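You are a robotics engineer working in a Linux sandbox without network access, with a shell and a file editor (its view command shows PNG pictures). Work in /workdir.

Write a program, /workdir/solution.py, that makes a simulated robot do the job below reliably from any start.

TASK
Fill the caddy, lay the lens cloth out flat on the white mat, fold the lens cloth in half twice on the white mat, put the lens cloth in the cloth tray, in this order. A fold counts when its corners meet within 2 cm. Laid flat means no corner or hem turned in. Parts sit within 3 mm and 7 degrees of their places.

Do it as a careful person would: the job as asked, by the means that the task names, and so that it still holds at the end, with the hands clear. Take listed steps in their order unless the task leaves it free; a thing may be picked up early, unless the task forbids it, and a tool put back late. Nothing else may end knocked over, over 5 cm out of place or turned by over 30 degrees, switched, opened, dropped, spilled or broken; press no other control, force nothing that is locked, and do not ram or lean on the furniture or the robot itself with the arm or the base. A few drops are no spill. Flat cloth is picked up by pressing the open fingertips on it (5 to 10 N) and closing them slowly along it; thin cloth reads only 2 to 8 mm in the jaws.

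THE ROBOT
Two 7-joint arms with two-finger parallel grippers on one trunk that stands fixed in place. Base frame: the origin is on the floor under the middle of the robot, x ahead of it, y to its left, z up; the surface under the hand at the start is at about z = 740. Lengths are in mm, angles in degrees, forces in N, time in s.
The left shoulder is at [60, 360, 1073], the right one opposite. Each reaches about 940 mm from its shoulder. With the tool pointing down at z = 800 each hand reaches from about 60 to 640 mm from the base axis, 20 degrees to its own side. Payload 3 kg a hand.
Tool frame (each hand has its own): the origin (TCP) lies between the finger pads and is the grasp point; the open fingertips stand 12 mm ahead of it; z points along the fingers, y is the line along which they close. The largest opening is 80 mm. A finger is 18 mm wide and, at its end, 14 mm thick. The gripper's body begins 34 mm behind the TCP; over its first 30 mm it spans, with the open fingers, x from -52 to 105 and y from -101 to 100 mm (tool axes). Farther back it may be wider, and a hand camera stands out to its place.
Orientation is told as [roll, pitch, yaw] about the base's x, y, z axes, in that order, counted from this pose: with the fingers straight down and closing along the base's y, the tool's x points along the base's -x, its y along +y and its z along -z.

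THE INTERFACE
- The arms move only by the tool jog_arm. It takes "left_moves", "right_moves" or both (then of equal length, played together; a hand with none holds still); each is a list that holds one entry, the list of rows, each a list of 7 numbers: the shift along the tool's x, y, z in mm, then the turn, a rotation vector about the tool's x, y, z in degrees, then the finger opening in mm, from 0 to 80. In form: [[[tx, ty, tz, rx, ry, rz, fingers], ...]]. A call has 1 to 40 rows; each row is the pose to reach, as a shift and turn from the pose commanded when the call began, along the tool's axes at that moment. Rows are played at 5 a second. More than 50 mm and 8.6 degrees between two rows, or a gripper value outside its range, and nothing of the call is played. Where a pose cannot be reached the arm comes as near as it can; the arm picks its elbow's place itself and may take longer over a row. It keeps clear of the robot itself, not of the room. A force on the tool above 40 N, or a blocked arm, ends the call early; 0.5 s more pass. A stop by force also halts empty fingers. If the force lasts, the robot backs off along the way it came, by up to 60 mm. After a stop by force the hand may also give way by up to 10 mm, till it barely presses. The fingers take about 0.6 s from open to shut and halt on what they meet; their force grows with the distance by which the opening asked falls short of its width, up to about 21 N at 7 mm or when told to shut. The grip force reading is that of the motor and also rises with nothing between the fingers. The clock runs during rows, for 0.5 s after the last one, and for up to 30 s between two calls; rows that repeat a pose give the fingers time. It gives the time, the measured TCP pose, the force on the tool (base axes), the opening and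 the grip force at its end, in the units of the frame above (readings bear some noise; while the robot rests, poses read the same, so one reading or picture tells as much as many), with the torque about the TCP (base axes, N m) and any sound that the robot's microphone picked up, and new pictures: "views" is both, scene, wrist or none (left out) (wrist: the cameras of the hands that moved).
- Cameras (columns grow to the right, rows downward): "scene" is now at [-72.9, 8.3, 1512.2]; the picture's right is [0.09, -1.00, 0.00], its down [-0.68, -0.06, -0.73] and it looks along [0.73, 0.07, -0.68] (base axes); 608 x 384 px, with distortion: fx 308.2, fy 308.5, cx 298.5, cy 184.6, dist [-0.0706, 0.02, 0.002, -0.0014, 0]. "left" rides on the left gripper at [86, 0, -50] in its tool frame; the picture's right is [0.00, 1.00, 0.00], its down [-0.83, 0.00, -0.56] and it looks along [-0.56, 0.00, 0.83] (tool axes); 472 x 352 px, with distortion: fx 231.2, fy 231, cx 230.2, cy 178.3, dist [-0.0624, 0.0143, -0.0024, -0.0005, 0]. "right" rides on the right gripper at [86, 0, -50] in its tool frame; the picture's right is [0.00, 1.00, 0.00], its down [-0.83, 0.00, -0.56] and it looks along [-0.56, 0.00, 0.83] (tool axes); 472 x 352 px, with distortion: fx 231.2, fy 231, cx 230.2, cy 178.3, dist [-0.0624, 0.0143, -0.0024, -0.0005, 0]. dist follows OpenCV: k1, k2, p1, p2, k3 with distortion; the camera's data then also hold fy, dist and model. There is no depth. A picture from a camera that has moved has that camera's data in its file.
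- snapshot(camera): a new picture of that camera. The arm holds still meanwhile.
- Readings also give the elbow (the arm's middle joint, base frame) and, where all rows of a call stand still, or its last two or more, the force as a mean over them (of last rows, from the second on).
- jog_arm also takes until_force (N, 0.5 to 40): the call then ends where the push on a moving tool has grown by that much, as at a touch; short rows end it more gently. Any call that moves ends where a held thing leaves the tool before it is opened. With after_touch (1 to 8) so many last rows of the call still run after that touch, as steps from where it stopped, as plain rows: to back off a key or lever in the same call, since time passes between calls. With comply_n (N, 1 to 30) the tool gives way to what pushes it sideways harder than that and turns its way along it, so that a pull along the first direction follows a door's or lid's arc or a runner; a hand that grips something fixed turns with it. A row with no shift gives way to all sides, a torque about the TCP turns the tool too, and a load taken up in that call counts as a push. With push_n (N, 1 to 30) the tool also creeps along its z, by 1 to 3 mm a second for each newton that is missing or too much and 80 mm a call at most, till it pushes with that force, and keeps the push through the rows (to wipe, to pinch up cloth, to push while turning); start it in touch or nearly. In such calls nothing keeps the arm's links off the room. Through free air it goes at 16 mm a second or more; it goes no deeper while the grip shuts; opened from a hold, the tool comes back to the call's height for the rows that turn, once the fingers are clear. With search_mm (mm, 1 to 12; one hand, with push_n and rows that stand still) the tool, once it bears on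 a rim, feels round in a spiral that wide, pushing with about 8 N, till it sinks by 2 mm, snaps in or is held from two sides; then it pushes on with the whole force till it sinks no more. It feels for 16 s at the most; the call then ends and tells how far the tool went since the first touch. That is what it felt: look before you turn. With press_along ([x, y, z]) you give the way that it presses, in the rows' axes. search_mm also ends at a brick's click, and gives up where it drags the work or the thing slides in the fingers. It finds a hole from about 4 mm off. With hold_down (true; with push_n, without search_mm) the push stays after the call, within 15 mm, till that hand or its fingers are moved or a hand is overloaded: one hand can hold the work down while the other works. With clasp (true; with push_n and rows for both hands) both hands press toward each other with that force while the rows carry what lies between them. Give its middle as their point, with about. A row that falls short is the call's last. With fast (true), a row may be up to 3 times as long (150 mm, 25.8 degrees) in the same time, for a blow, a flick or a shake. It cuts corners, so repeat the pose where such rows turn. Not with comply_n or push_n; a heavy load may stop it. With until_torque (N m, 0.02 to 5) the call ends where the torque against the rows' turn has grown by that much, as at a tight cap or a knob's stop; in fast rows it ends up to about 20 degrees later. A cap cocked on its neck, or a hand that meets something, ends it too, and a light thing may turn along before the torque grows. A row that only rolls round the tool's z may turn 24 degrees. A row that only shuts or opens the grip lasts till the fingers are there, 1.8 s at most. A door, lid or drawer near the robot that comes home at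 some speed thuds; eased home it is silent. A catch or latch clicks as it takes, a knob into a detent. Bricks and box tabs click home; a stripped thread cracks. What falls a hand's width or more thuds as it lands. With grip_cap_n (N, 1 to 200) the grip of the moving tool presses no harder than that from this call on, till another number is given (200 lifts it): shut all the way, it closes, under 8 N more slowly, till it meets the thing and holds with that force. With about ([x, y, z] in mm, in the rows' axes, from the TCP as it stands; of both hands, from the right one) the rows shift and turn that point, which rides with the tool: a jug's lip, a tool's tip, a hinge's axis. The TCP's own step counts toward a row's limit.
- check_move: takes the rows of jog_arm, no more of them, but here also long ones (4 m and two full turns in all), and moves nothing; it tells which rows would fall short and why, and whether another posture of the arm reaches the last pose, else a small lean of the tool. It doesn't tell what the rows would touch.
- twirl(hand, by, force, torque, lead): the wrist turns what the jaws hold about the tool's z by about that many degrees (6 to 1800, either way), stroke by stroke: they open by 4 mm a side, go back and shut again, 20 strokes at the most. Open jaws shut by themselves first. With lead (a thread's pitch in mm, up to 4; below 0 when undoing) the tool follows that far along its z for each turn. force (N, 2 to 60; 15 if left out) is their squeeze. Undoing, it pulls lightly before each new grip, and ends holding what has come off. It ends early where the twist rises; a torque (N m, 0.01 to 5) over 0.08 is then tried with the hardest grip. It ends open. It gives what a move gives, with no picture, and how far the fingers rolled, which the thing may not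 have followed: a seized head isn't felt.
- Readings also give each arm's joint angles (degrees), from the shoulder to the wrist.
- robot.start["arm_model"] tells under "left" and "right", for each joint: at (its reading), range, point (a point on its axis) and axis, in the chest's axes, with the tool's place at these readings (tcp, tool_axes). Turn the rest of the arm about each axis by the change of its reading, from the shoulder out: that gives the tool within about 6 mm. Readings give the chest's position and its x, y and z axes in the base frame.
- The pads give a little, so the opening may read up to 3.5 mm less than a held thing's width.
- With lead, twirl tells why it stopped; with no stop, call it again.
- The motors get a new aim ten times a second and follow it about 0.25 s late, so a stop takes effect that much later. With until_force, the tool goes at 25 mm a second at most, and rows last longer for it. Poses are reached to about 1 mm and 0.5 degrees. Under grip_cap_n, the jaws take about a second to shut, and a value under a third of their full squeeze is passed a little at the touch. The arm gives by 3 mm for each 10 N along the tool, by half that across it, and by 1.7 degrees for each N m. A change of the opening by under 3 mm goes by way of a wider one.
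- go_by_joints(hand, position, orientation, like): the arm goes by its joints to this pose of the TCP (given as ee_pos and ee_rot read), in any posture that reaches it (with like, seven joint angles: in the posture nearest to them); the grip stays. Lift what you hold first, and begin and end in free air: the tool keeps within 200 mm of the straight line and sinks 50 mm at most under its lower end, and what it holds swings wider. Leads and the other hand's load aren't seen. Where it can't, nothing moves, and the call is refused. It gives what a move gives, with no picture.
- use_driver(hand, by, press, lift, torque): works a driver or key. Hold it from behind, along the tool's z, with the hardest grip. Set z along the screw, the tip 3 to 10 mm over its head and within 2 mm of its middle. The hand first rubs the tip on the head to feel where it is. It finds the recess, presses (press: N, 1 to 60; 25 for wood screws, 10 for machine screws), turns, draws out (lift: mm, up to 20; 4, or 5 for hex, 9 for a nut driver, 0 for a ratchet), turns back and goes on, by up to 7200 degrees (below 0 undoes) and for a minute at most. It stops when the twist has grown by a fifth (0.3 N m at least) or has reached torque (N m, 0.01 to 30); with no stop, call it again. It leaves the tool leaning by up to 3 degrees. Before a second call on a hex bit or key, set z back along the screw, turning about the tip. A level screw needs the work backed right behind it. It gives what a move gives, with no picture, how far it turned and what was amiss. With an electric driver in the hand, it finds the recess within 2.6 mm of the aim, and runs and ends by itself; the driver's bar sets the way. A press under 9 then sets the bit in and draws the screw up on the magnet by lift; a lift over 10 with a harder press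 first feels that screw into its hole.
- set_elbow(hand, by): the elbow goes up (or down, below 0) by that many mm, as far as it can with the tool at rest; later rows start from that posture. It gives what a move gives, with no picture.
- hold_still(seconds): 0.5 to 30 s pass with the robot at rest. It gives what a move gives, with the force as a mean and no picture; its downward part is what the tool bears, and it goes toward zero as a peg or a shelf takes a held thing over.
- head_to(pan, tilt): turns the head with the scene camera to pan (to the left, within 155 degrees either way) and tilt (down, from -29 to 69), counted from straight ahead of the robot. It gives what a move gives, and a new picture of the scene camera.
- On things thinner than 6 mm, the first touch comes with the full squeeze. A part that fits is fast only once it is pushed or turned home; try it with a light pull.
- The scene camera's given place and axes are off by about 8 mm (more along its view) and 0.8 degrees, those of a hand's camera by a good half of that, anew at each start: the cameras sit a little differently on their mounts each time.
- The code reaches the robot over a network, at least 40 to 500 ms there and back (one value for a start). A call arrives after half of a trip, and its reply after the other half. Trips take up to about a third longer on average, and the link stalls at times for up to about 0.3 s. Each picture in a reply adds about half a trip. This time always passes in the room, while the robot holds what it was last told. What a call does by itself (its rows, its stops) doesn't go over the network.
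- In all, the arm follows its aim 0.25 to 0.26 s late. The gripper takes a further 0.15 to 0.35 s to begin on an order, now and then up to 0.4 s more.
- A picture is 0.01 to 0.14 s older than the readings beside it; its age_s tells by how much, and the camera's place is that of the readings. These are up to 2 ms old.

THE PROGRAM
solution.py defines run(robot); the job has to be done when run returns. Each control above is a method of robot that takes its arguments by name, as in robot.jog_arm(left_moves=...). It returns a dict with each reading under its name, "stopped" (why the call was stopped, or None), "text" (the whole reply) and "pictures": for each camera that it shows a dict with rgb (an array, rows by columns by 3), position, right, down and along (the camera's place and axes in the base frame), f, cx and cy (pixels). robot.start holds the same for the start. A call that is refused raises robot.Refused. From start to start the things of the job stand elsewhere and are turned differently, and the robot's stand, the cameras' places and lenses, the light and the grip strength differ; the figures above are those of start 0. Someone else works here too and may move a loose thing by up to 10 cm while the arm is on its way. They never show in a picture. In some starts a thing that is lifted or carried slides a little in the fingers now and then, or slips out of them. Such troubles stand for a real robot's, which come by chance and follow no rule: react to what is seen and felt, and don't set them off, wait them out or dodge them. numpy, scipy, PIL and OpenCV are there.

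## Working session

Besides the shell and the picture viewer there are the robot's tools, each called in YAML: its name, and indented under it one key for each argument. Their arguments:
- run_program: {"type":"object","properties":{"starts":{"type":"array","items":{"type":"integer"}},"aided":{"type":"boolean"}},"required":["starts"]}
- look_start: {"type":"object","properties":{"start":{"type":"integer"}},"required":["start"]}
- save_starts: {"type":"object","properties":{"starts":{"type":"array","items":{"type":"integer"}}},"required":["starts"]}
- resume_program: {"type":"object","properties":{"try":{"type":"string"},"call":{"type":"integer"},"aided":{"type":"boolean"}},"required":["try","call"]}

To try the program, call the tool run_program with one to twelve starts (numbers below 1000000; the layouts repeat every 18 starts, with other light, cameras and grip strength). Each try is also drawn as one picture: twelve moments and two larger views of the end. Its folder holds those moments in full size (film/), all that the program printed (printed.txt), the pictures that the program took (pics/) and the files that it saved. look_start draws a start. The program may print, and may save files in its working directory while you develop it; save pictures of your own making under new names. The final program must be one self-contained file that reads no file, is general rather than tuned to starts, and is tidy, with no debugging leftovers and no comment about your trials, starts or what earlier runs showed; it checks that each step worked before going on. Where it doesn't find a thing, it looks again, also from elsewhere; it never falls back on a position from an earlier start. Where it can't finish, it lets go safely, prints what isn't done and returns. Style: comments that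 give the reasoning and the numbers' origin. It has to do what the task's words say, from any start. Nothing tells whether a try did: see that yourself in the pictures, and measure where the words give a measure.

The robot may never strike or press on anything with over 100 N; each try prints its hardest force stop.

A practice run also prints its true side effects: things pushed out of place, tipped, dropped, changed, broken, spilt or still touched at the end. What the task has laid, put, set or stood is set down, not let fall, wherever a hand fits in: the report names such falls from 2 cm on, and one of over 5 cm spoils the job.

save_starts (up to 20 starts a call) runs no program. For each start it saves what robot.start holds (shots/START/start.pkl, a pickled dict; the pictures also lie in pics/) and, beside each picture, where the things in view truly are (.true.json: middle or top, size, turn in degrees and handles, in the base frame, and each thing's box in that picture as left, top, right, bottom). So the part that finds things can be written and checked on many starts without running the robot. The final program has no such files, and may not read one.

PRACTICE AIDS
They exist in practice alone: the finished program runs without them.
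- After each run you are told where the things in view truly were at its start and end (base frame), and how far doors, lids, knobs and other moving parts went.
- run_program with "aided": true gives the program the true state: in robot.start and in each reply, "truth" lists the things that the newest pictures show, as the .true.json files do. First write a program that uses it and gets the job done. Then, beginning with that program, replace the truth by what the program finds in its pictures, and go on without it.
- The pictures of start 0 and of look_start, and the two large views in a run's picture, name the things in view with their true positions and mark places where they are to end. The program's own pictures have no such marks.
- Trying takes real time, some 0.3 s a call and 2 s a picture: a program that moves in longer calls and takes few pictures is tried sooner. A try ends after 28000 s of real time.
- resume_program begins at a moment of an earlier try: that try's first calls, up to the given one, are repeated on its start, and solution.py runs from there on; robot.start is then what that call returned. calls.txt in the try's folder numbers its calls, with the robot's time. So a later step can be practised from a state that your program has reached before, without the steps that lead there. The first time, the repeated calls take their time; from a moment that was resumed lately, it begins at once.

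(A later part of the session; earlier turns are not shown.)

View /workdir/tmp/a.png

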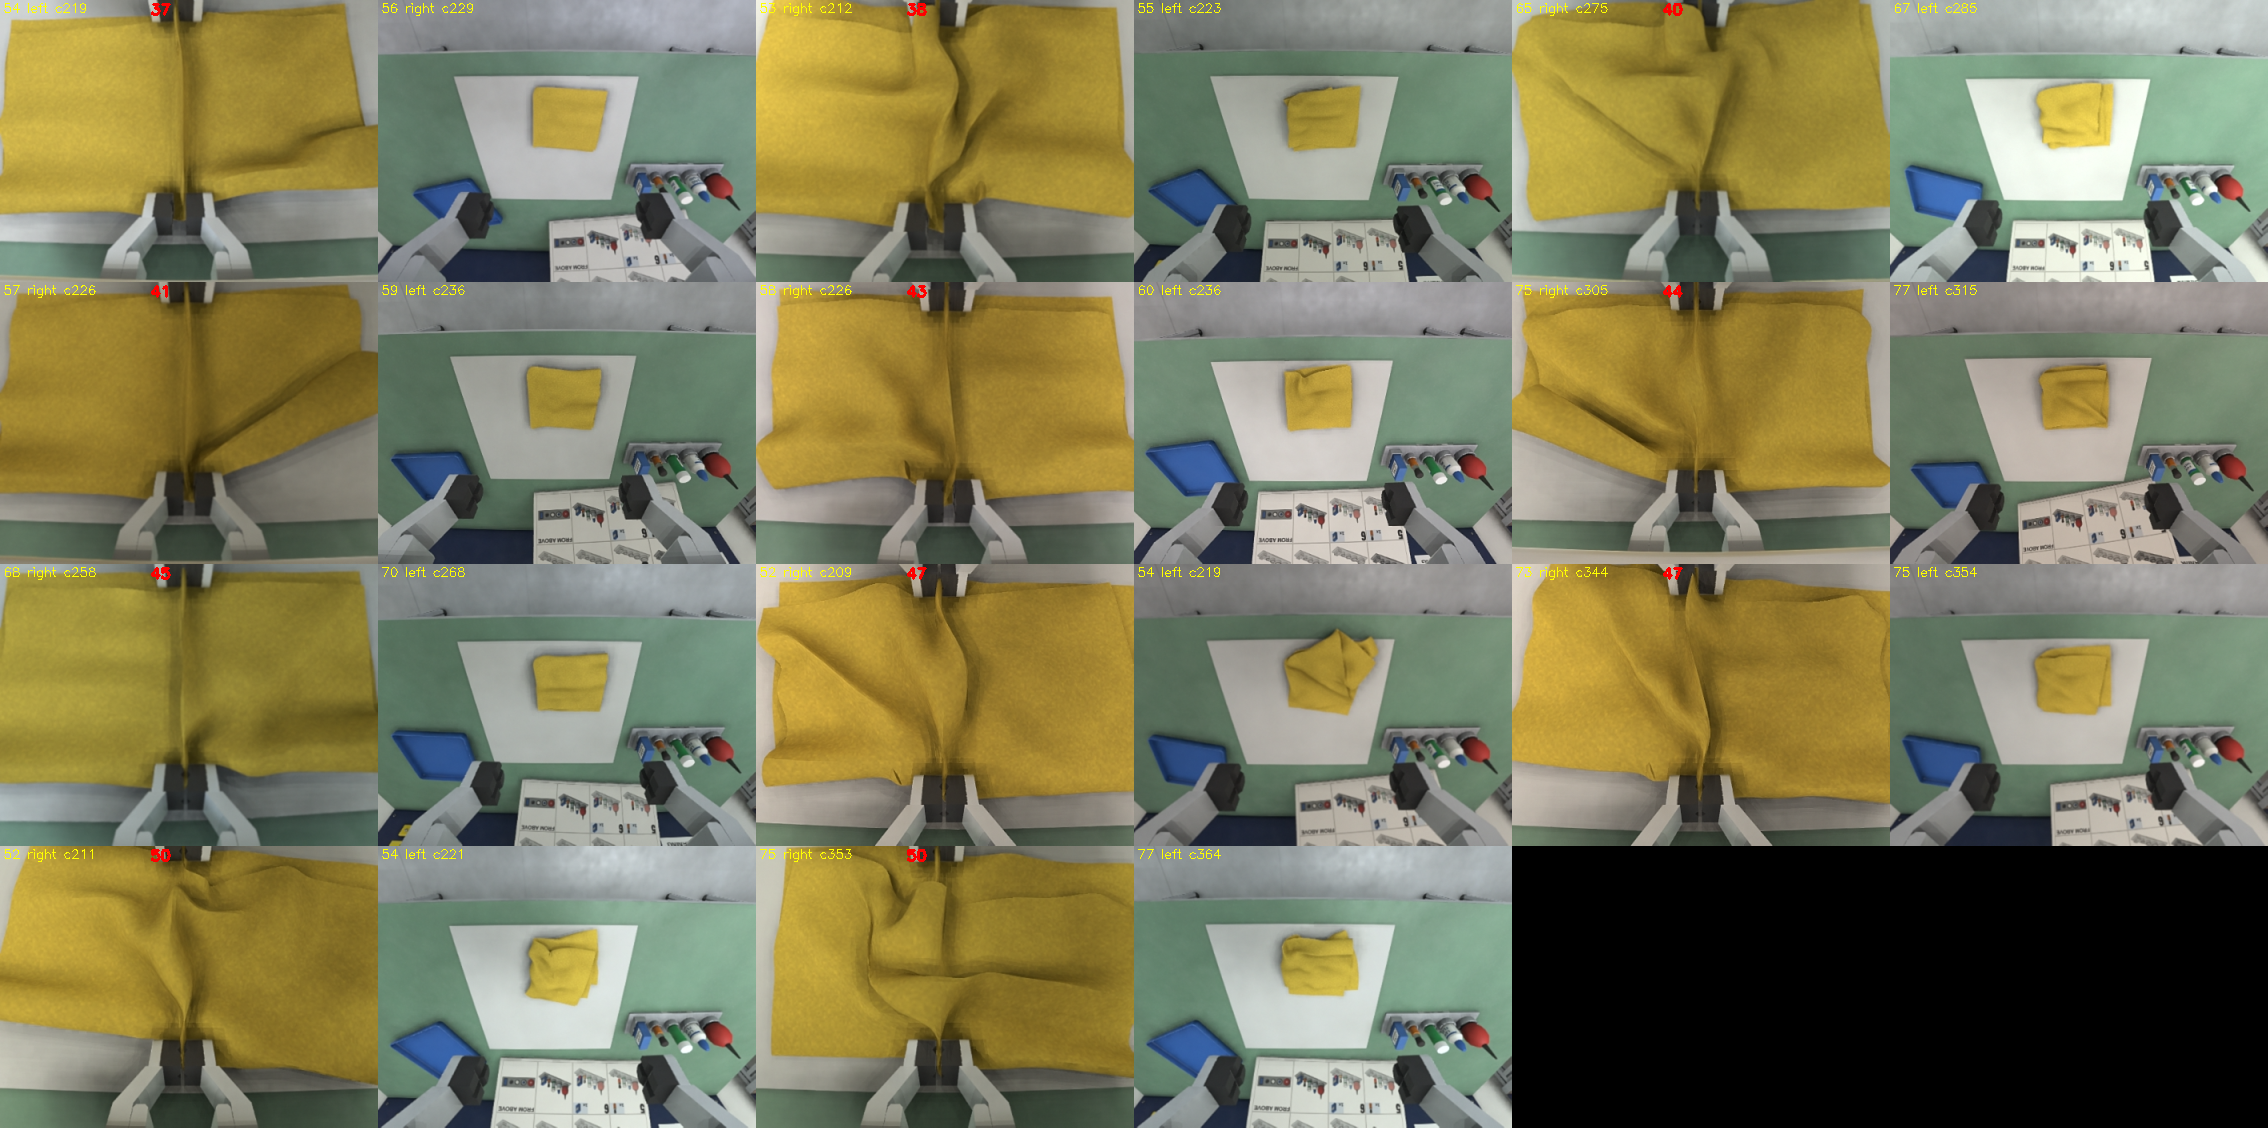

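```bash
cd /workdir && wc -l src/*.py && cat src/85_fold.py src/99_main.py
```

```text
    43 src/00_head.py
   225 src/10_arms.py
   164 src/20_view.py
   145 src/30_mat.py
   312 src/40_parts.py
    66 src/50_bench.py
   480 src/60_caddy.py
   110 src/70_sheet.py
   439 src/80_cloth.py
   287 src/85_fold.py
    12 src/99_main.py
  2283 total



class Folding(Spreading):
    """Folds the flat cloth twice and puts it in the tray.

    For a fold both hands pinch the middle line and lift it, so that the halves hang side by side and their ends meet
    by their own weight. Then they are laid down together.
    """

    # For laying halves 140 long: how far the fingertips are short of their goal, how high, and how far they trail
    # the hand. Trailing fingers hold the crease as it is going to lie, which keeps the layers in line.
    LAYING = ((180, 156, 22), (180, 124, 22), (120, 91, 22), (25, 31, 8), (0, 8, 0))
    CREASE = 24.0       # the crease comes to lie this far beyond the fingertips

    def __init__(self, bench):
        super().__init__(bench)
        self.tray_hand = "right" if bench.tray.middle[1] < self.mat.middle[1] else "left"
        self.home = None                            # where the tray belongs, while it stands beside the mat
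        self.wall = -90 * SIDE[self.tray_hand]      # about the way that its wall on the mat's side faces

    def run(self):
        try:
            self.work()
        finally:
            self.put_down()
            self.return_tray()

    def work(self):
        """Goes on from how the cloth is seen to lie. A step that has spoilt it leads back to spreading."""
        stages = ((None, self.spread), (self.is_flat, self.fold_first), (self.is_halved, self.fold_second),
                  (self.is_quartered, self.stow), (self.is_stowed, None))
        stage, near = 0, Shape(self.bench.first_views[0])
        near = near.middle if near.found else self.place
        for _ in range(50):
            try:
                shape = self.find(near)
                near = shape.middle
                stage = next((s for s in (stage + 1, stage) if s and stages[s][0](shape)), 0)
                if stages[stage][1] is None:
                    return
                near = stages[stage][1](shape)
            except Mishap:
                near = self.place if self.holding else near
                self.put_down()
        raise Trouble("the cloth would not lie as it should")

    def on_mat(self, shape):
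        return self.mat.beyond(shape.rim).max() < 1

    def is_flat(self, shape):
        return (self.on_mat(shape) and shape.is_oblong(272, 292, 0.94) and shape.share > 0.935 and shape.blunt() < 22
                and abs(shape.turn - self.mat.turn) < 8 and shape.middle[0] < self.place[0] + 20)

    def is_halved(self, shape):
        return self.on_mat(shape) and shape.is_oblong((130, 268), (154, 292), 0.9) and abs(shape.turn) < 12

    def is_quartered(self, shape):
        return self.on_mat(shape) and shape.is_oblong(130, 158, 0.85) and abs(shape.turn) < 20

    def is_stowed(self, shape):
        return self.bench.tray.beyond(shape.rim).max() < 8 and shape.is_oblong(120, 172, 0.78)

    # ---- folding

    def laying(self, takes, middle, turn, end, way):
        """The stations from the pinch at middle to the end of the laying; the cloth is set square on the way."""
        pivot = lifted(middle, CLOTH_TOP)
        return [{h: shifted(tipped(spun(p, middle, self.mat.turn - turn), pivot, way, trail),
                            *(end - middle - back * way), height) for h, p in takes.items()}
                for back, height, trail in self.LAYING]

    def lay_ridge(self, stations, way):
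        """Lifts the pinched line and lays it. The hands move on as they open, which tips the crease over flat."""
        self.lift(HANDS, 50, step=15)
        self.together({h: shifted(self.arms.aim[h], z=115) for h in HANDS}, step=20, rest=2)
        self.together(stations[0], step=25, turn=4, rest=3)
        self.together(*stations[1:], step=20, turn=4, rest=1)
        self.holding = set()
        steps = ((0, 10), (0, 20), (8, 30), (18, 40), (28, 50), (38, 50), (45, 50), (45, 50))
        self.arms.play({h: [(shifted(p, *(on * way)), opening) for on, opening in steps] for h, p in stations[-1].items()})
        self.lift(HANDS, 100, step=30)

    def fold_first(self, shape):
        """Folds along the line across the table, by a pinch 22 inside either side hem."""
        spans = {h: shape.span(heading(shape.turn), SIDE[h] * (shape.size[1] / 2 - 22)) for h in HANDS}
        middle = shape.at(np.mean(list(spans.values())), 0)
        ends = shape.span(heading(shape.turn + 90))
        takes = {h: self.touching(h, middle + (hem - 22 * SIDE[h]) * heading(shape.turn + 90), [shape.turn - 90 * SIDE[h]])
                 for h, hem in zip(("right", "left"), ends)}
        self.pinch(takes, opening=62)
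        # The crease goes 12 inside the mat's near edge, for the far hand's reach in the second fold.
        way = -heading(self.mat.turn)
        end = np.array([self.mat.middle[0] - self.mat.side / 2 + 12 + self.CREASE, self.place[1]])
        self.lay_ridge(self.laying(takes, middle, shape.turn, end, way), way)
        return end + [CLOTH_SIDE / 4 - self.CREASE, 0]

    def fold_second(self, shape):
        """Folds the strip along the line ahead."""
        way = heading(self.mat.turn + 90) * SIDE[self.tray_hand]        # the crease is to face the tray
        middle = shape.at(0, shape.span(heading(shape.turn + 90)).mean())
        # The half that comes to lie below goes the long way round the bend at the fingertips, and gets 7 more.
        takes = self.pinch_strip(shape, middle - 3.5 * way)
        # Ending 15 past the mat's middle, the hems touch down just on the mat.
        for on in sorted(range(-35, 130, 10), key=lambda on: abs(on - 15)):
            end = np.array([middle[0], self.mat.middle[1]]) + on * way
            stations = self.laying(takes, middle, shape.turn, end, way)
            if all(self.fits(h, p) and self.fits(h, shifted(p, *(45 * way))) for s in stations for h, p in s.items()):
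                break
        self.lay_ridge(stations, way)
        return end + (self.CREASE - CLOTH_SIDE / 4) * way

    def pinch_strip(self, shape, middle):
        """Takes both layers of the strip into each hand, and gives the hands' poses.

        Fingertips move only the layer that they touch. So one hand pinches on the very crease, where the layers are
        one, and lightly, since the mat would hold the lower layer back. At the other end the upper hem is slid back
        and the lower one pinched. The upper layer then rides into the jaws, lying snugly on that ridge.
        """
        arms, far, near = self.arms, self.near_hand, OTHER[self.near_hand]
        ahead = heading(shape.turn)
        crease, hem = shape.span(ahead, (middle - shape.middle) @ left_of(ahead))

        def at(hand, x, lean):
            return on_edge(middle + x * ahead, CLOTH_TOP, shape.turn - 180 * SIDE[hand], lean * ahead)

        # To leave room for the other's palm, the near hand leans back by 38, camera up, and waits behind the crease.
        self.come_down({near: shifted(at(near, crease - 12, 38), z=8), far: at(far, hem - 9, 2)}, 62, short=5)
        # The crease and the hems are wavy, so each hand takes its aim from close by.
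        crease -= layer_edges(self.bench.look(near), middle + crease * ahead, -ahead)[0].min()
        for tries_left in (3, 2, 1, 0):
            lower, upper = hem + layer_edges(self.bench.look(far), middle + hem * ahead, ahead)
            bare = min(lower - upper)
            if bare > OVER[0] + 1 or not tries_left:
                break
            self.press(far, at(far, upper.min() - 9, 2), 7, (bare - OVER[0] - 7) * ahead)
            self.lift([far], 8)
        # Leaning by 11, the far fingertips touch with one edge, and their last 2 mm stand over the upper hem.
        takes = {near: at(near, crease + 5, 38), far: at(far, min(upper.max() + OVER[0], lower.min() - 2), -OVER[1])}
        self.press(near, takes[near], 7)
        self.ease(near, 2)
        self.press(far, takes[far], 7)
        self.close_slowly(HANDS, [*range(58, 23, -4), 24, 24])
        try:
            self.close_slowly(HANDS, [16, 8, 0, 0, 0])
        except Slip:
            for hand in sorted(set(HANDS) - self.holding):
                arms.go(hand, shifted(takes[hand], z=10), (shifted(takes[hand], z=10), 62), rest=3)
                self.press(hand, takes[hand], 6)
                self.close_slowly([hand], [*range(58, 0, -4), 0, 0, 0])
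        # 4 mm more between the hands draw the ridge straight.
        apart = {near: -2 * ahead, far: 2 * ahead}
        upright = {near: 0.0, far: np.r_[0, 0, 0, 0, (OVER[1] - 10) * ahead]}
        self.together({h: shifted(arms.aim[h], *apart[h], 6) + upright[h] for h in HANDS})
        return {h: shifted(takes[h], *apart[h]) + upright[h] for h in HANDS}

    def smooth_top(self, shape, facing, ground):
        """Strokes the top layer's open corner, which points about that way, onto the corners under it."""
        facing -= wrap(facing - shape.turn - 45, 90)
        out = heading(facing)
        corner = shape.corner(out)
        # From outside the corner the camera sees each layer's edge.
        looks = [(h, within_reach(h, pose(corner - 5 * out, ground + 88, facing + end))) for h in HANDS
                 for end in (-540, -180, 180)]
        hand, look = min(looks, key=lambda c: np.linalg.norm(c[1][4:]) + 5 * max(-yaw_room(*c), 0))
        for _ in range(3):
            self.travel({**self.make_way(hand, corner), hand: look}, {hand: 80})
            top, goal = top_corner(self.bench.look(hand), corner, facing, ground)
            stroke = self.touching(hand, top - 30 * out, [look[3], *self.far_yaws(hand, top)], ground + 10)
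            if dist(top, goal) < 7 or stroke is None:
                return
            self.come_down({hand: stroke}, 10, short=12)
            self.press(hand, stroke, 3, goal - top)
            self.lift([hand], 30)

    # ---- to the tray

    TRAIL = 100.0       # the towed cloth turns like a trailer whose axle is this far behind the grip
    BITE = 10.0         # the fingers close this far behind the corner's tip

    def stow(self, shape):
        """Draws the cloth low over the table into the tray, by the corner where both creases meet. All layers are one
        there; any other grip shifts them, and hanging from one hand the cloth would lose its shape.

        That corner ends up at the tray's far side, which is out of reach where the tray stands. So the tray is first
        slid up beside the mat, with its diagonal along the way that the cloth comes.
        """
        hand = self.tray_hand
        self.smooth_top(shape, -45 * SIDE[hand], MAT_TOP)
        tray = self.find_tray(self.bench.tray.middle)
        self.home = self.home or tray
        # 8 clear of the mat, and whole on the table.
        station = self.mat.middle + [-80, SIDE[hand] * ((self.mat.side + TRAY_SIDE * 2 ** 0.5) / 2 + 8)]
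        self.slide_tray(station, azimuth(self.closed_corner(shape)[0] - station) + 45 * SIDE[hand])
        tray, shape = self.bench.tray, self.find(shape.middle)
        if not self.is_quartered(shape):
            return shape.middle
        grip, facing = self.closed_corner(shape)
        self.come_down({hand: on_edge(grip, MAT_TOP + 3, facing - 180 * SIDE[hand], (0, 0))}, 76, short=0)
        # Without pressing: the fingers push both creases inward, and the corner rises between them.
        self.arms.play({hand: [(self.arms.aim[hand], w) for w in [*range(72, 0, -4), 0, 0, 0]]})
        self.holding.add(hand)
        self.check()
        entry = tray.turn + 45 + 90 * round((azimuth(tray.middle - grip) - tray.turn - 45) / 90)
        end = tray.middle + (dist(grip, shape.middle) + 3) * heading(entry)
        self.carry({hand: self.towing(grip, facing, end, entry)}, step=20, turn=6, rest=1)
        self.holding = set()
        self.arms.play({hand: [(self.arms.aim[hand], w) for w in (8, 16, 24, 32, 40, 40)]})
        self.lift([hand], 80)
        if self.is_stowed(shape := self.find(tray.middle)):
            self.smooth_top(shape, entry + 180, TRAY_FLOOR)
        return tray.middle

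    def closed_corner(self, shape):
        """Where to grip it, and the way that it points."""
        facing = shape.turn + 135 * SIDE[self.tray_hand]
        return shape.corner(heading(facing)) - self.BITE * heading(facing), facing

    def towing(self, grip, facing, end, entry):
        """Poses along a curve. The hand turns just as the cloth does: a twist would fan the layers out."""
        t = np.linspace(0, 1, 60)[:, None]
        points = grip, grip + 20 * heading(facing), end - 0.6 * dist(grip, end) * heading(entry), end
        curve = sum(k * (1 - t) ** (3 - i) * t ** i * p for i, (k, p) in enumerate(zip((1, 3, 3, 1), points)))
        gone = np.r_[0, np.cumsum(np.linalg.norm(np.diff(curve, axis=0), axis=1))]
        way, axle = [], grip - self.TRAIL * heading(facing)
        for s in np.linspace(0, gone[-1], int(gone[-1] / 14) + 2)[1:]:
            xy = np.array([np.interp(s, gone, c) for c in curve.T])
            axle = xy - self.TRAIL * unit(xy - axle)
            # The corner passes 25 over the rim, and comes down once the cloth's middle is in.
            z = np.interp(gone[-1] - s, (0, 10, 70, 230, 290), TRAY_RIM + np.array([-10, -6, 25, 25, 0]))
            yaw = facing + wrap(azimuth(xy - axle) - facing) - 180 * SIDE[self.tray_hand]
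            way.append(on_edge(xy, min(z, MAT_TOP + 6 + s / 2), yaw, (0, 0)))
        return way

    def find_tray(self, near):
        """The tray is loose, so it is looked for anew each time."""
        for offset in ((0, 0), (-100, 120), (-100, -120)):
            xy = near + offset
            for _ in range(2):
                view = self.view_from_above(self.tray_hand, xy)
                rough = find_tray([view])
                if rough is None:
                    break
                xy, tray = rough.middle, fit_tray(view, rough)
                if tray is not None:
                    self.bench.tray = tray
                    return tray
        raise Trouble("the cloth tray was not found")

    def slide_tray(self, middle, facing):
        """Slides the tray to this place, with its wall on the mat's side facing this way."""
        arms, hand, side = self.arms, self.tray_hand, SIDE[self.tray_hand]

        # The hand holds that wall or the near one, where the cloth has only its hems, and stays clear above these.
        def holds(at, facing, near_wall, aside, lean):
            along = facing - 90 * side
            outs = heading(facing), heading(along)
            xy = at + (TRAY_SIDE / 2 - 1.5) * outs[near_wall] + aside * (-outs[0] if near_wall else outs[1])
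            return on_edge(xy, TRAY_RIM - 10, facing if near_wall else along, -lean * outs[1])

        grips = [(False, 45, 0), (True, 45, 0), (True, 65, 0)] + [(False, 60, lean) for lean in range(0, 39, 2)]
        for _ in range(3):
            tray = self.bench.tray
            now = self.wall + wrap(tray.turn - self.wall, 90)
            if dist(tray.middle, middle) < 15 and abs(now - facing) < 6:
                return
            places = [(tray.middle + share * (middle - tray.middle), now + share * (facing - now))
                      for share in np.linspace(0, 1, 12)]
            ways = ([holds(*place, *grip) for place in places] for grip in grips)
            way = next((way for way in ways if all(spare_reach(hand, p) > 12 for p in way)), None)
            if way is None:
                raise Trouble("the cloth tray is out of reach")
            self.come_down({hand: way[0]}, 20, short=0)
            arms.grip({hand: 0})
            if arms.width(hand) >= self.EMPTY:
                arms.go(hand, *[shifted(p, z=1) for p in way], step=20, turn=5, rest=1)
                self.wall = facing
            arms.grip({hand: 16}, rows=2)
            self.lift([hand], 60)
            self.find_tray(middle)
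        raise Trouble("the cloth tray would not slide")

    def return_tray(self):
        if self.home is not None:
            side = SIDE[self.tray_hand]
            self.slide_tray(self.home.middle, wrap(self.home.turn, 90) - 90 * side)
            self.home = None


def run(robot):
    bench, undone = Bench(robot), "filling the caddy, and all work on the lens cloth"
    try:
        bench.survey()
        Filling(bench).run()
        undone = "laying out, folding and stowing the lens cloth"
        Folding(bench).run()
    except (Trouble, robot.Refused) as trouble:
        print(f"Not done: {undone} ({trouble}).")
    bench.park(*HANDS)
```

```bash
cd /workdir && cat src/80_cloth.py
```

```text
# --------------------------------------------------------------------------------- handling the cloth

class Mishap(Exception):
    """A try that has come to nothing. The cloth is put down and taken as it then lies."""


class Slip(Mishap):
    """A hand that should hold the cloth is empty."""


class Handling:
    """The moves that all work on the cloth is made of."""

    EMPTY = 1.15        # shut jaws read up to 1.0, with cloth between them 1.5 or more
    HOVER = 900.0       # at this height the hand passes over the filled caddy

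    def __init__(self, bench):
        self.bench, self.arms, self.mat = bench, bench.arms, bench.mat
        self.holding = set()
        # The flat cloth's place: 15 inside the mat's near edge for the reach, and 12 inside the side that is away
        # from the caddy.
        room = (self.mat.side - CLOTH_SIDE) / 2
        caddy_side = np.sign(bench.obstacles[:, 1].mean() - self.mat.middle[1])
        self.place = self.mat.middle + [15 - room, caddy_side * (12 - room)]
        self.near_hand = "left" if self.mat.middle[1] > 0 else "right"      # the one on the mat's side

    # ---- poses

    def fits(self, hand, p):
        """Whether the arm reaches the pose with room between the hand and the table, and the caddy."""
        return (spare_reach(hand, p) >= 6 and palm_height(p) >= MAT_TOP + 6 and yaw_room(hand, p) >= -10
                and all(hand_gap(p, 60, self.bench.obstacles, part) >= 8 for part in (BODY, BRACKET)))

    def touching(self, hand, xy, yaws, z=CLOTH_TOP):
        """The most upright pose with both fingertips on the cloth at xy; None if there is none. It leans only about
        the line along which the fingers close, so that they press alike."""
        for lean, yaw in itertools.product(range(0, 39, 2), yaws):
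            p = on_edge(xy, z, yaw, lean * heading(yaw) * np.sign(heading(yaw) @ outward(hand, xy)))
            if self.fits(hand, p):
                return p
        return None

    def far_yaws(self, hand, xy):
        """Camera outside, for work near by; else with the camera turned up, which lets the hand lean farthest."""
        return [-90 * SIDE[hand]] + [azimuth(outward(hand, xy)) - a * SIDE[hand] for a in (180, 160, 195, 140)]

    def facing(self, middle, gap, z, tilt=0.0):
        """Poses gap apart across the table, with each camera on the outside, where there is room for it."""
        return {h: within_reach(h, pose(middle + np.array([0, SIDE[h] * gap / 2]), z, -90 * SIDE[h],
                                        (0, -tilt * SIDE[h]))) for h in HANDS}

    def raised(self, hand, z=HOVER):
        return at_height(self.arms.aim[hand], max(self.arms.aim[hand][2], z))

    # ---- moves

    def carry(self, ways, **options):
        """Plays a move that has to run to its end, with the cloth still in the hands that hold it."""
        self.check(self.arms.move(ways, **options))
        goals = {h: way[-1][0] if isinstance(way[-1], tuple) else way[-1] for h, way in ways.items()}
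        if any(dist(self.arms.aim[h][:3], goal[:3]) > 80 for h, goal in goals.items()):
            raise Mishap("an arm fell short")

    def together(self, *stations, **options):
        self.carry({h: [s[h] for s in stations] for h in stations[0]}, **options)

    def check(self, done=True):
        empty = {h for h in self.holding if self.arms.width(h) < self.EMPTY}
        self.holding -= empty
        if empty:
            raise Slip("the cloth is not in the fingers")
        if not done:
            raise Mishap(self.arms.reply["stopped"])

    def make_way(self, hand, xy):
        """Where the other hand waits while this one works at xy; nothing if it holds the cloth."""
        other = OTHER[hand]
        if other in self.holding:
            return {}
        return {other: pose((460, np.clip(xy[1] * SIDE[other] + 400, 150, 800) * SIDE[other]), 1030, -20 * SIDE[other])}

    def travel(self, goals, openings, slack=45.0):
        """Takes the hands up and over to these poses. Hands that have worked side by side part before they turn."""
        apart = 110 * (dist(*(self.arms.aim[h][:3] for h in HANDS)) < 300)
        self.together({h: self.raised(h) for h in goals}, {h: shifted(self.raised(h), y=apart * SIDE[h]) for h in goals},
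                      {h: (p, openings.get(h, 80)) for h, p in goals.items()}, rest=2)
        for hand in goals:
            self.arms.set_posture(hand, slack if hand in openings else 50)

    def come_down(self, poses, opening, short=7.0):
        """Brings the hands to just above these poses. Two hands take up their stance apart and then close in."""
        if any(p is None for p in poses.values()):
            raise Mishap("the cloth is out of reach")
        apart = 110 * (len(poses) - 1)
        stance = {h: shifted(at_height(p, self.HOVER + 30), y=apart * SIDE[h]) for h, p in poses.items()}
        self.travel({**self.make_way(*next(iter(poses.items()))), **stance}, dict.fromkeys(poses, opening),
                    15 if apart else 45)
        self.together({h: at_height(p, self.HOVER) for h, p in poses.items()},
                      {h: shifted(p, z=short + 33) for h, p in poses.items()}, rest=1)
        # What earlier pushes have left between aim and readings is taken out before the last stretch.
        self.arms.sync(poses)
        self.together({h: shifted(p, z=short) for h, p in poses.items()}, step=20, rest=1)
        self.arms.sync(poses)
        if any(dist(self.arms.aim[h][:3], p[:3] + [0, 0, short]) > 8 for h, p in poses.items()):
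            raise Mishap("the hands did not get to their places")

    def lift(self, hands, height, way=(0.0, 0.0), step=20.0):
        self.together({h: shifted(self.arms.aim[h], *way, height) for h in hands}, step=step, rest=1)
        self.arms.sync(hands)

    def press(self, hand, p, force, slide=(0.0, 0.0)):
        """From close above, presses the fingertips straight down at this pose, and slides them on."""
        arms = self.arms
        arms.go(hand, at_height(p, max(arms.aim[hand][2], p[2] + 5)), shifted(p, z=5), step=10, turn=5, rest=1)
        shares = [0] * 6 + [*np.linspace(0, 1, 7)[1:], 1] * any(slide)
        self.check(arms.play({hand: [(shifted(arms.aim[hand], *np.multiply(share, slide)), arms.opening[hand])
                                     for share in shares]}, push_n=force, press_along=(-axes(p)[2]).tolist()))

    def ease(self, hand, force):
        """Raises a pressing hand till it presses with about this force; each mm takes 2.2 N off."""
        for _ in range(3):
            if (excess := self.arms.force(hand)[2] - force) > 0.3:
                self.arms.go(hand, shifted(self.arms.aim[hand], z=excess / 2.2), rest=3)

    def pinch(self, takes, opening=60.0, force=7.5):
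        """Presses the open fingertips on the cloth and closes them slowly along it; with an opening under 44 it
        would not rise between them."""
        self.come_down(takes, opening)
        self.close_slowly(takes, [opening] * 6 + [*np.arange(opening - 4, 0, -4), 0, 0, 0], push_n=force)

    def close_slowly(self, hands, openings, **options):
        arms = self.arms
        # Thin cloth gliding into the jaws can read as a thing that has left them, which ends the call.
        for _ in range(4):
            done = arms.play({h: [(arms.aim[h], w) for w in openings] for h in hands}, **options)
            if done or "left the tool" not in arms.reply["stopped"]:
                break
            openings = [w for w in openings if w <= max(max(arms.width(h) for h in hands), 0) + 2]
        self.holding |= set(hands)
        self.check(done)

    def release(self, hands):
        self.holding -= set(hands)
        self.arms.grip({h: 48 for h in hands}, rows=2)
        self.lift(hands, 110, step=30)

    def put_down(self):
        """After a mishap: lays what a hand still holds on the mat, and raises the open hands."""
        arms = self.arms
        holders = [h for h in HANDS if arms.width(h) >= self.EMPTY and h in self.holding]
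        holder = holders[0] if holders and max(arms.aim[h][2] for h in holders) > MAT_TOP + 60 else None
        self.holding = set()
        free = [h for h in HANDS if h != holder]
        arms.grip({h: max(arms.opening[h], 48) for h in free}, rows=2)
        arms.move({h: [self.raised(h), shifted(self.raised(h), y=120 * SIDE[h])] for h in free}, step=30, rest=1)
        arms.sync(HANDS)
        if holder:
            self.bench.park(*free)
            arms.set_posture(holder, 70)
            way = [within_reach(holder, pose(self.place + [x, 0], z, -90 * SIDE[holder]))
                   for x, z in ((20, max(arms.aim[holder][2], 1000)), (20, 900), (-50, MAT_TOP + 45))]
            arms.go(holder, *way, step=30)
            arms.grip({holder: 70}, rows=2)
            arms.go(holder, self.raised(holder), step=30)

    # ---- looking

    def view_from_above(self, hand, xy, yaw=0.0):
        """The camera stands 340 over the table, and the whole flat cloth shows clear of the fingers."""
        over = within_reach(hand, pose(xy - 90 * heading(yaw), 1030, yaw))
        self.travel({**self.make_way(hand, xy), hand: over}, {hand: 80})
        return self.bench.look(hand)

    def find(self, near):
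        """The cloth's outline from straight above. If it is not near that place, the head and the hands look round."""
        def places():
            yield near
            self.bench.park(*HANDS)
            from_head = Shape(self.bench.look("scene"))
            if from_head.found:
                yield from_head.middle
            yield from (self.mat.middle + [-60, aside] for aside in (0, -300, 300, -550))

        for xy in places():
            for _ in range(3):
                shape = Shape(self.view_from_above("right" if xy[1] < 0 else "left", xy))
                if not shape.found or shape.whole and dist(shape.middle, xy) < 90:
                    break
                xy = shape.middle - [25 * (not shape.whole), 0]
            if shape.found:
                return shape
        raise Trouble("the lens cloth was not found")


class Spreading(Handling):
    """Lays the cloth out flat.

    The lowest point of a hanging cloth is a corner, and the lowest point under that one is the opposite corner. Held
    by both, the cloth is laid down as a triangle, whose tip is a neighbour of either. Hung from two neighbours it
    opens out.

    When it is laid down, the hem that trails comes to lie flat and the one that is held does not. So it is laid
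    toward the robot, taken neatly by the far hem, laid away, and taken neatly by the near hem. Laid toward the robot
    once more, that hem is tucked under, and it rolls out when the cloth is drawn away along the mat.
    """

    FAR, NEAR = 1, -1
    FLAP = 56.0                         # a hem is pinched this far in, so that 26 of it hang below the fingertips
    DROP = CLOTH_SIDE - FLAP - 18       # and the rest of the cloth this far below the TCP

    def __init__(self, bench):
        super().__init__(bench)
        self.trailed = None     # the hem that has just been laid flat
        self.layings = 0        # since the cloth was last taken up as a heap

    def spread(self, shape):
        """One step toward a flat cloth, chosen by how it lies. Gives where it lies then."""
        trailed, self.trailed = self.trailed, None
        self.layings += 1
        if self.layings <= 5:
            if trailed == self.FAR and (takes := self.hem_grips(shape, self.FAR)):
                return self.lay_away(self.take_hem(takes, self.FAR))
            # Where much of the cloth is hidden, what looks like a hem may be a fold.
            if (trailed == self.NEAR or shape.share > 0.8) and (takes := self.hem_grips(shape, self.NEAR)):
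                near = self.lay_toward(self.take_hem(takes, self.NEAR), self.DROP)
                return self.draw_out(near) if trailed == self.NEAR or shape.blunt() < 22 else near
        self.layings = 0
        return self.lay_toward(self.hold_neighbours(self.hold_diagonal(self.gather(shape))) - 4, CLOTH_SIDE - 25)

    def gather(self, shape):
        """Takes hold of the cloth where it is broad, away from the table's edge and from the tray's wall, which
        the fingers would take along. Gives the hand."""
        scores = (np.minimum(shape.depth[shape.mask], 30) + np.minimum(shape.points[:, 0], 700) / 50
                  + np.minimum(abs(self.bench.tray.beyond(shape.points)), 60))
        for xy in shape.points[np.argsort(-scores)[::25][:60]]:
            hand = "right" if xy[1] < 60 else "left"
            take = self.touching(hand, xy, self.far_yaws(hand, xy), CLOTH_TOP + 4)
            if take is not None:
                self.pinch({hand: take}, opening=64, force=5)
                self.lift([hand], 80, step=15)
                return hand
        raise Trouble("the lens cloth is out of reach")

    def take_lowest(self, holder):
        """The other hand takes the lowest point from the side; both end level with each other."""
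        arms, hand = self.arms, OTHER[holder]
        # Between the shoulders, but over the mat, should the cloth slip.
        spot = np.array([self.mat.middle[0] - 90, np.clip(0, self.mat.middle[1] - 120, self.mat.middle[1] + 20)])
        top = self.facing(spot, 0, 1230, 15)[holder]

        def aside(point, back):
            # With the fingers nearly level, the palm stays clear of the cloth above the tip.
            return pose(point[:2] + [0, back * SIDE[hand]], point[2], -90 * SIDE[hand], (0, -80 * SIDE[hand]))

        def find_tip(*views):
            found = hanging_tip([*views, self.bench.look("scene")], top)
            if found is None or not self.fits(hand, aside(found[1], 60)):
                raise Mishap("the hanging cloth's tip was not seen")
            return found[1]

        arms.set_posture(hand, 35)
        self.carry({holder: [within_reach(holder, at_height(arms.aim[holder], 1170)), top],
                    hand: [(self.raised(hand, 1030), 80), aside(lifted(spot, 1010), 210)]}, rest=4)
        for h in HANDS:
            arms.set_posture(h, 70)
        # The head sees how far the tip is from the hand, the hand's camera the rest: from afar, then close up.
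        afar = self.bench.look(hand)
        grip = find_tip(afar)
        # Outlines tell least about how far away the tip is, so a hand that misses it tries deeper and shallower.
        for deeper in (4, 22, -12, 40):
            self.carry({hand: [(aside(grip + [0, 0, 10], 110), 80)]}, step=30, rest=3)
            grip = find_tip(afar, self.bench.look(hand))
            self.carry({hand: [aside(grip, 60), aside(grip, -deeper)]}, step=25, rest=1)
            arms.grip({hand: 0}, rows=2)
            if arms.width(hand) >= self.EMPTY:
                break
        self.holding.add(hand)
        self.check()
        # On an arc, so that the hands keep their distance.
        gap = np.clip(dist(top[:3], grip) - 25, 170, 320)
        ends = self.facing(spot, gap, 1120, 20)
        vias = {h: (arms.aim[h] + ends[h]) / 2 for h in HANDS}
        between = vias[hand][:3] - vias[holder][:3]
        wider = unit(between) * (gap - np.linalg.norm(between)) / 2
        self.together({hand: shifted(vias[hand], *wider), holder: shifted(vias[holder], *-wider)}, ends, step=35)

    def drop_end(self, hand):
        self.holding.discard(hand)
        self.arms.grip({hand: 80}, rows=2)
        self.carry({hand: [shifted(self.arms.aim[hand], y=110 * SIDE[hand], z=20)]})

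    def stretch(self, most):
        """Draws the hands apart till the cloth between them is taut, and gives their distance then."""
        left, right = (self.arms.aim[h] for h in HANDS)
        step = unit(left[:3] - right[:3]) * (most - dist(left[:3], right[:3])) / 2
        taut = not self.arms.move({"left": [shifted(left, *step)], "right": [shifted(right, *-step)]},
                                  step=2.5, until_force=2.5)
        self.check()
        return dist(*(self.arms.aim[h][:3] for h in HANDS)) if taut else np.inf

    def hold_diagonal(self, holder):
        """Gives the distance between the grips: near opposite corners they are 355 to 380 apart, else under 325."""
        at_corner = False
        for _ in range(5):
            try:
                self.take_lowest(holder)
                if at_corner and 335 < (gap := self.stretch(410)) < np.inf:
                    return gap
                holder, at_corner = OTHER[holder], True
            except Slip:
                # As long as one hand has the cloth, the other can try again.
                if not self.holding:
                    raise
                at_corner |= holder not in self.holding
                holder, = self.holding
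            self.drop_end(OTHER[holder])
        raise Mishap("no two opposite corners were found")

    def hold_neighbours(self, gap):
        """From the diagonal hold: lays the triangle, and one hand changes over to the upper layer's tip."""
        hand, holder = self.near_hand, OTHER[self.near_hand]
        middle = np.array([self.mat.middle[0] - 140, np.clip(0, self.place[1] - 80, self.place[1] + 80)])
        self.lay(gap - 6, 208, middle, 8)
        self.release([hand])
        shape = Shape(self.view_from_above(hand, middle + [90, 20 * SIDE[hand]], -80 * SIDE[hand]))
        if shape.share < 0.3:
            raise Mishap("the cloth does not lie as a triangle")
        tip = shape.rim[shape.rim[:, 0] > shape.rim[:, 0].max() - 5].mean(0)
        to_free, to_held = (unit(middle + [0, SIDE[h] * gap / 2] - tip) for h in (hand, holder))
        take = self.touching(hand, tip + 52 * to_free + 30 * to_held, [azimuth(to_held)])
        self.pinch({hand: take})
        self.lift([hand], 30, 20 * to_held)
        self.together(self.facing(middle + [60, 40 * SIDE[holder]], 200, 900, 15),
                      self.facing(middle + [40, 0], 200, 1090, 15), step=30, rest=1)
        self.arms.sync(HANDS)
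        gap = self.stretch(300)
        if gap == np.inf:
            raise Mishap("the hands do not hold one hem")
        return gap

    def hem_grips(self, shape, which):
        """Pinches along the far or the near hem, 18 from the sides, where both fingertips are wholly on the cloth.
        None if that hem is not seen to lie across the table at its full length, or is out of reach."""
        hem = shape.hem(which)
        if hem is None:
            return None
        left, right, out = hem
        across = unit(left - right)
        spots = {h: corner - self.FLAP * out - 18 * SIDE[h] * across for h, corner in zip(HANDS, (left, right))}
        # A side that runs inward from its corner is followed by up to 20.
        for h, spot in spots.items():
            tips = [spot + step * out for step in (-36, 36)]
            inset = next((d for d in range(0, 21, 4) if all(shape.margin(tip - d * SIDE[h] * across) >= 11 for tip in tips)), None)
            if inset is None:
                return None
            spots[h] = spot - inset * SIDE[h] * across
        takes = {h: self.touching(h, spot, [azimuth(across) - 90 - 90 * SIDE[h]]) for h, spot in spots.items()}
        return takes if all(p is not None for p in takes.values()) else None

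    def take_hem(self, takes, which):
        """Lifts the cloth by a hem and draws that taut. Gives the distance between the grips."""
        self.pinch(takes)
        gap = dist(*(p[:2] + TIP * axes(p)[:2, 2] for p in takes.values()))
        self.lift(HANDS, 80, (-40 * which, 0))
        self.together(self.facing(self.place - [60, 0], gap - 6, 1020), step=35, rest=1)
        return min(self.stretch(gap + 30) - 4, gap + 30)

    def lay(self, gap, depth, end, tilt=0.0):
        """Lays the cloth, which hangs depth low, while drawing it toward the robot till the hands are at end. Its
        lower edge has to meet the mat at a flat angle and trail a good way, or it would be turned under."""
        stations = ((depth + 45, depth + 40), (depth + 45, depth + 8), (depth - 15, depth - 25), (25, 50), (0, 24))
        self.together(*[self.facing(end + [x, 0], gap, MAT_TOP + z, tilt) for x, z in stations], step=30, rest=1)

    def lay_toward(self, gap, depth):
        """The hands end 20 short of the mat, which leaves the edge of a tucked hem on it, where it can't snag."""
        end = np.array([self.mat.middle[0] - self.mat.side / 2 - 20, self.place[1]])
        self.lay(gap, depth, end)
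        self.release(HANDS)
        self.trailed = self.FAR
        return end + [100, 0]

    def lay_away(self, gap):
        """The near hem touches down just on the mat; the hands go on as far as they can."""
        start = np.array([self.mat.middle[0] - self.mat.side / 2 + 5, self.place[1]])

        def station(x, z):
            return self.facing(start + [x, 0], gap, MAT_TOP + z)

        end = next((x for x in range(220, 150, -5) if all(self.fits(*pair) for pair in station(x, 45).items())), 150)
        self.together(station(0, self.DROP + 45), rest=3)
        self.together(station(0, self.DROP + 8), station(50, self.DROP - 22), station(end - 10, 105), station(end, 45),
                      step=30, rest=1)
        self.release(HANDS)
        self.trailed = self.NEAR
        return start + [110, 0]

    def draw_out(self, near):
        """Draws the cloth as far away as the hand reaches, by the middle of its far hem."""
        shape, hand = self.find(near), self.near_hand
        if (hem := shape.hem(self.FAR)) is None:
            return shape.middle
        left, right, out = hem
        aside = ((left + right) / 2 - shape.middle) @ left_of(out)
        start = shape.middle + aside * left_of(out) + (shape.span(out, aside)[1] - 22) * out
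        for farther in range(60, -1, -5):
            end = self.place + [CLOTH_SIDE / 2 - 16 + farther, 0]
            if (last := self.touching(hand, end, [self.mat.turn, self.mat.turn - 180 * SIDE[hand]])) is not None:
                self.slide({hand: (spun(shifted(last, *(start - end)), start, azimuth(out) - self.mat.turn), last)}, 78)
                self.trailed = self.NEAR
                return self.draw_home(self.place + [farther, 0])
        raise Mishap("the cloth's place is out of reach")

    def draw_home(self, near):
        """Draws the cloth back to its place by both near corners, which also smooths it."""
        shape = self.find(near)
        if (hem := shape.hem(self.NEAR)) is None or shape.share < 0.8:
            return shape.middle
        left, right, out = hem
        ways = {}
        for hand, corner in zip(HANDS, (left, right)):
            # Both fingertips of a hand lie just inside the corner.
            inside = np.array([28, -14 * SIDE[hand]])
            places = (corner + turned(inside, azimuth(-out)),
                      self.place + turned(inside + CLOTH_SIDE / 2 * np.array([-1, SIDE[hand]]), self.mat.turn))
            ways[hand] = [on_edge(xy, CLOTH_TOP, turn - 90 * SIDE[hand], (0, 0))
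                          for xy, turn in zip(places, (azimuth(-out), self.mat.turn))]
        if all(self.fits(hand, way[0]) for hand, way in ways.items()):
            self.slide(ways, 16)
        return self.place

    def slide(self, ways, opening):
        """Presses the fingertips on the cloth at each hand's first pose, and draws it along to the last."""
        self.come_down({h: first for h, (first, _) in ways.items()}, opening, short=5)
        first, last = next(iter(ways.values()))
        shares = [0] * 5 + list(np.linspace(0, 1, int(dist(first[:2], last[:2]) / 9) + 3)[1:]) + [1]
        self.check(self.arms.play({h: [(self.arms.aim[h] + share * (b - a), opening) for share in shares]
                                   for h, (a, b) in ways.items()}, push_n=6, press_along=(-axes(first)[2]).tolist()))
        self.lift(ways, 60, step=25)
```

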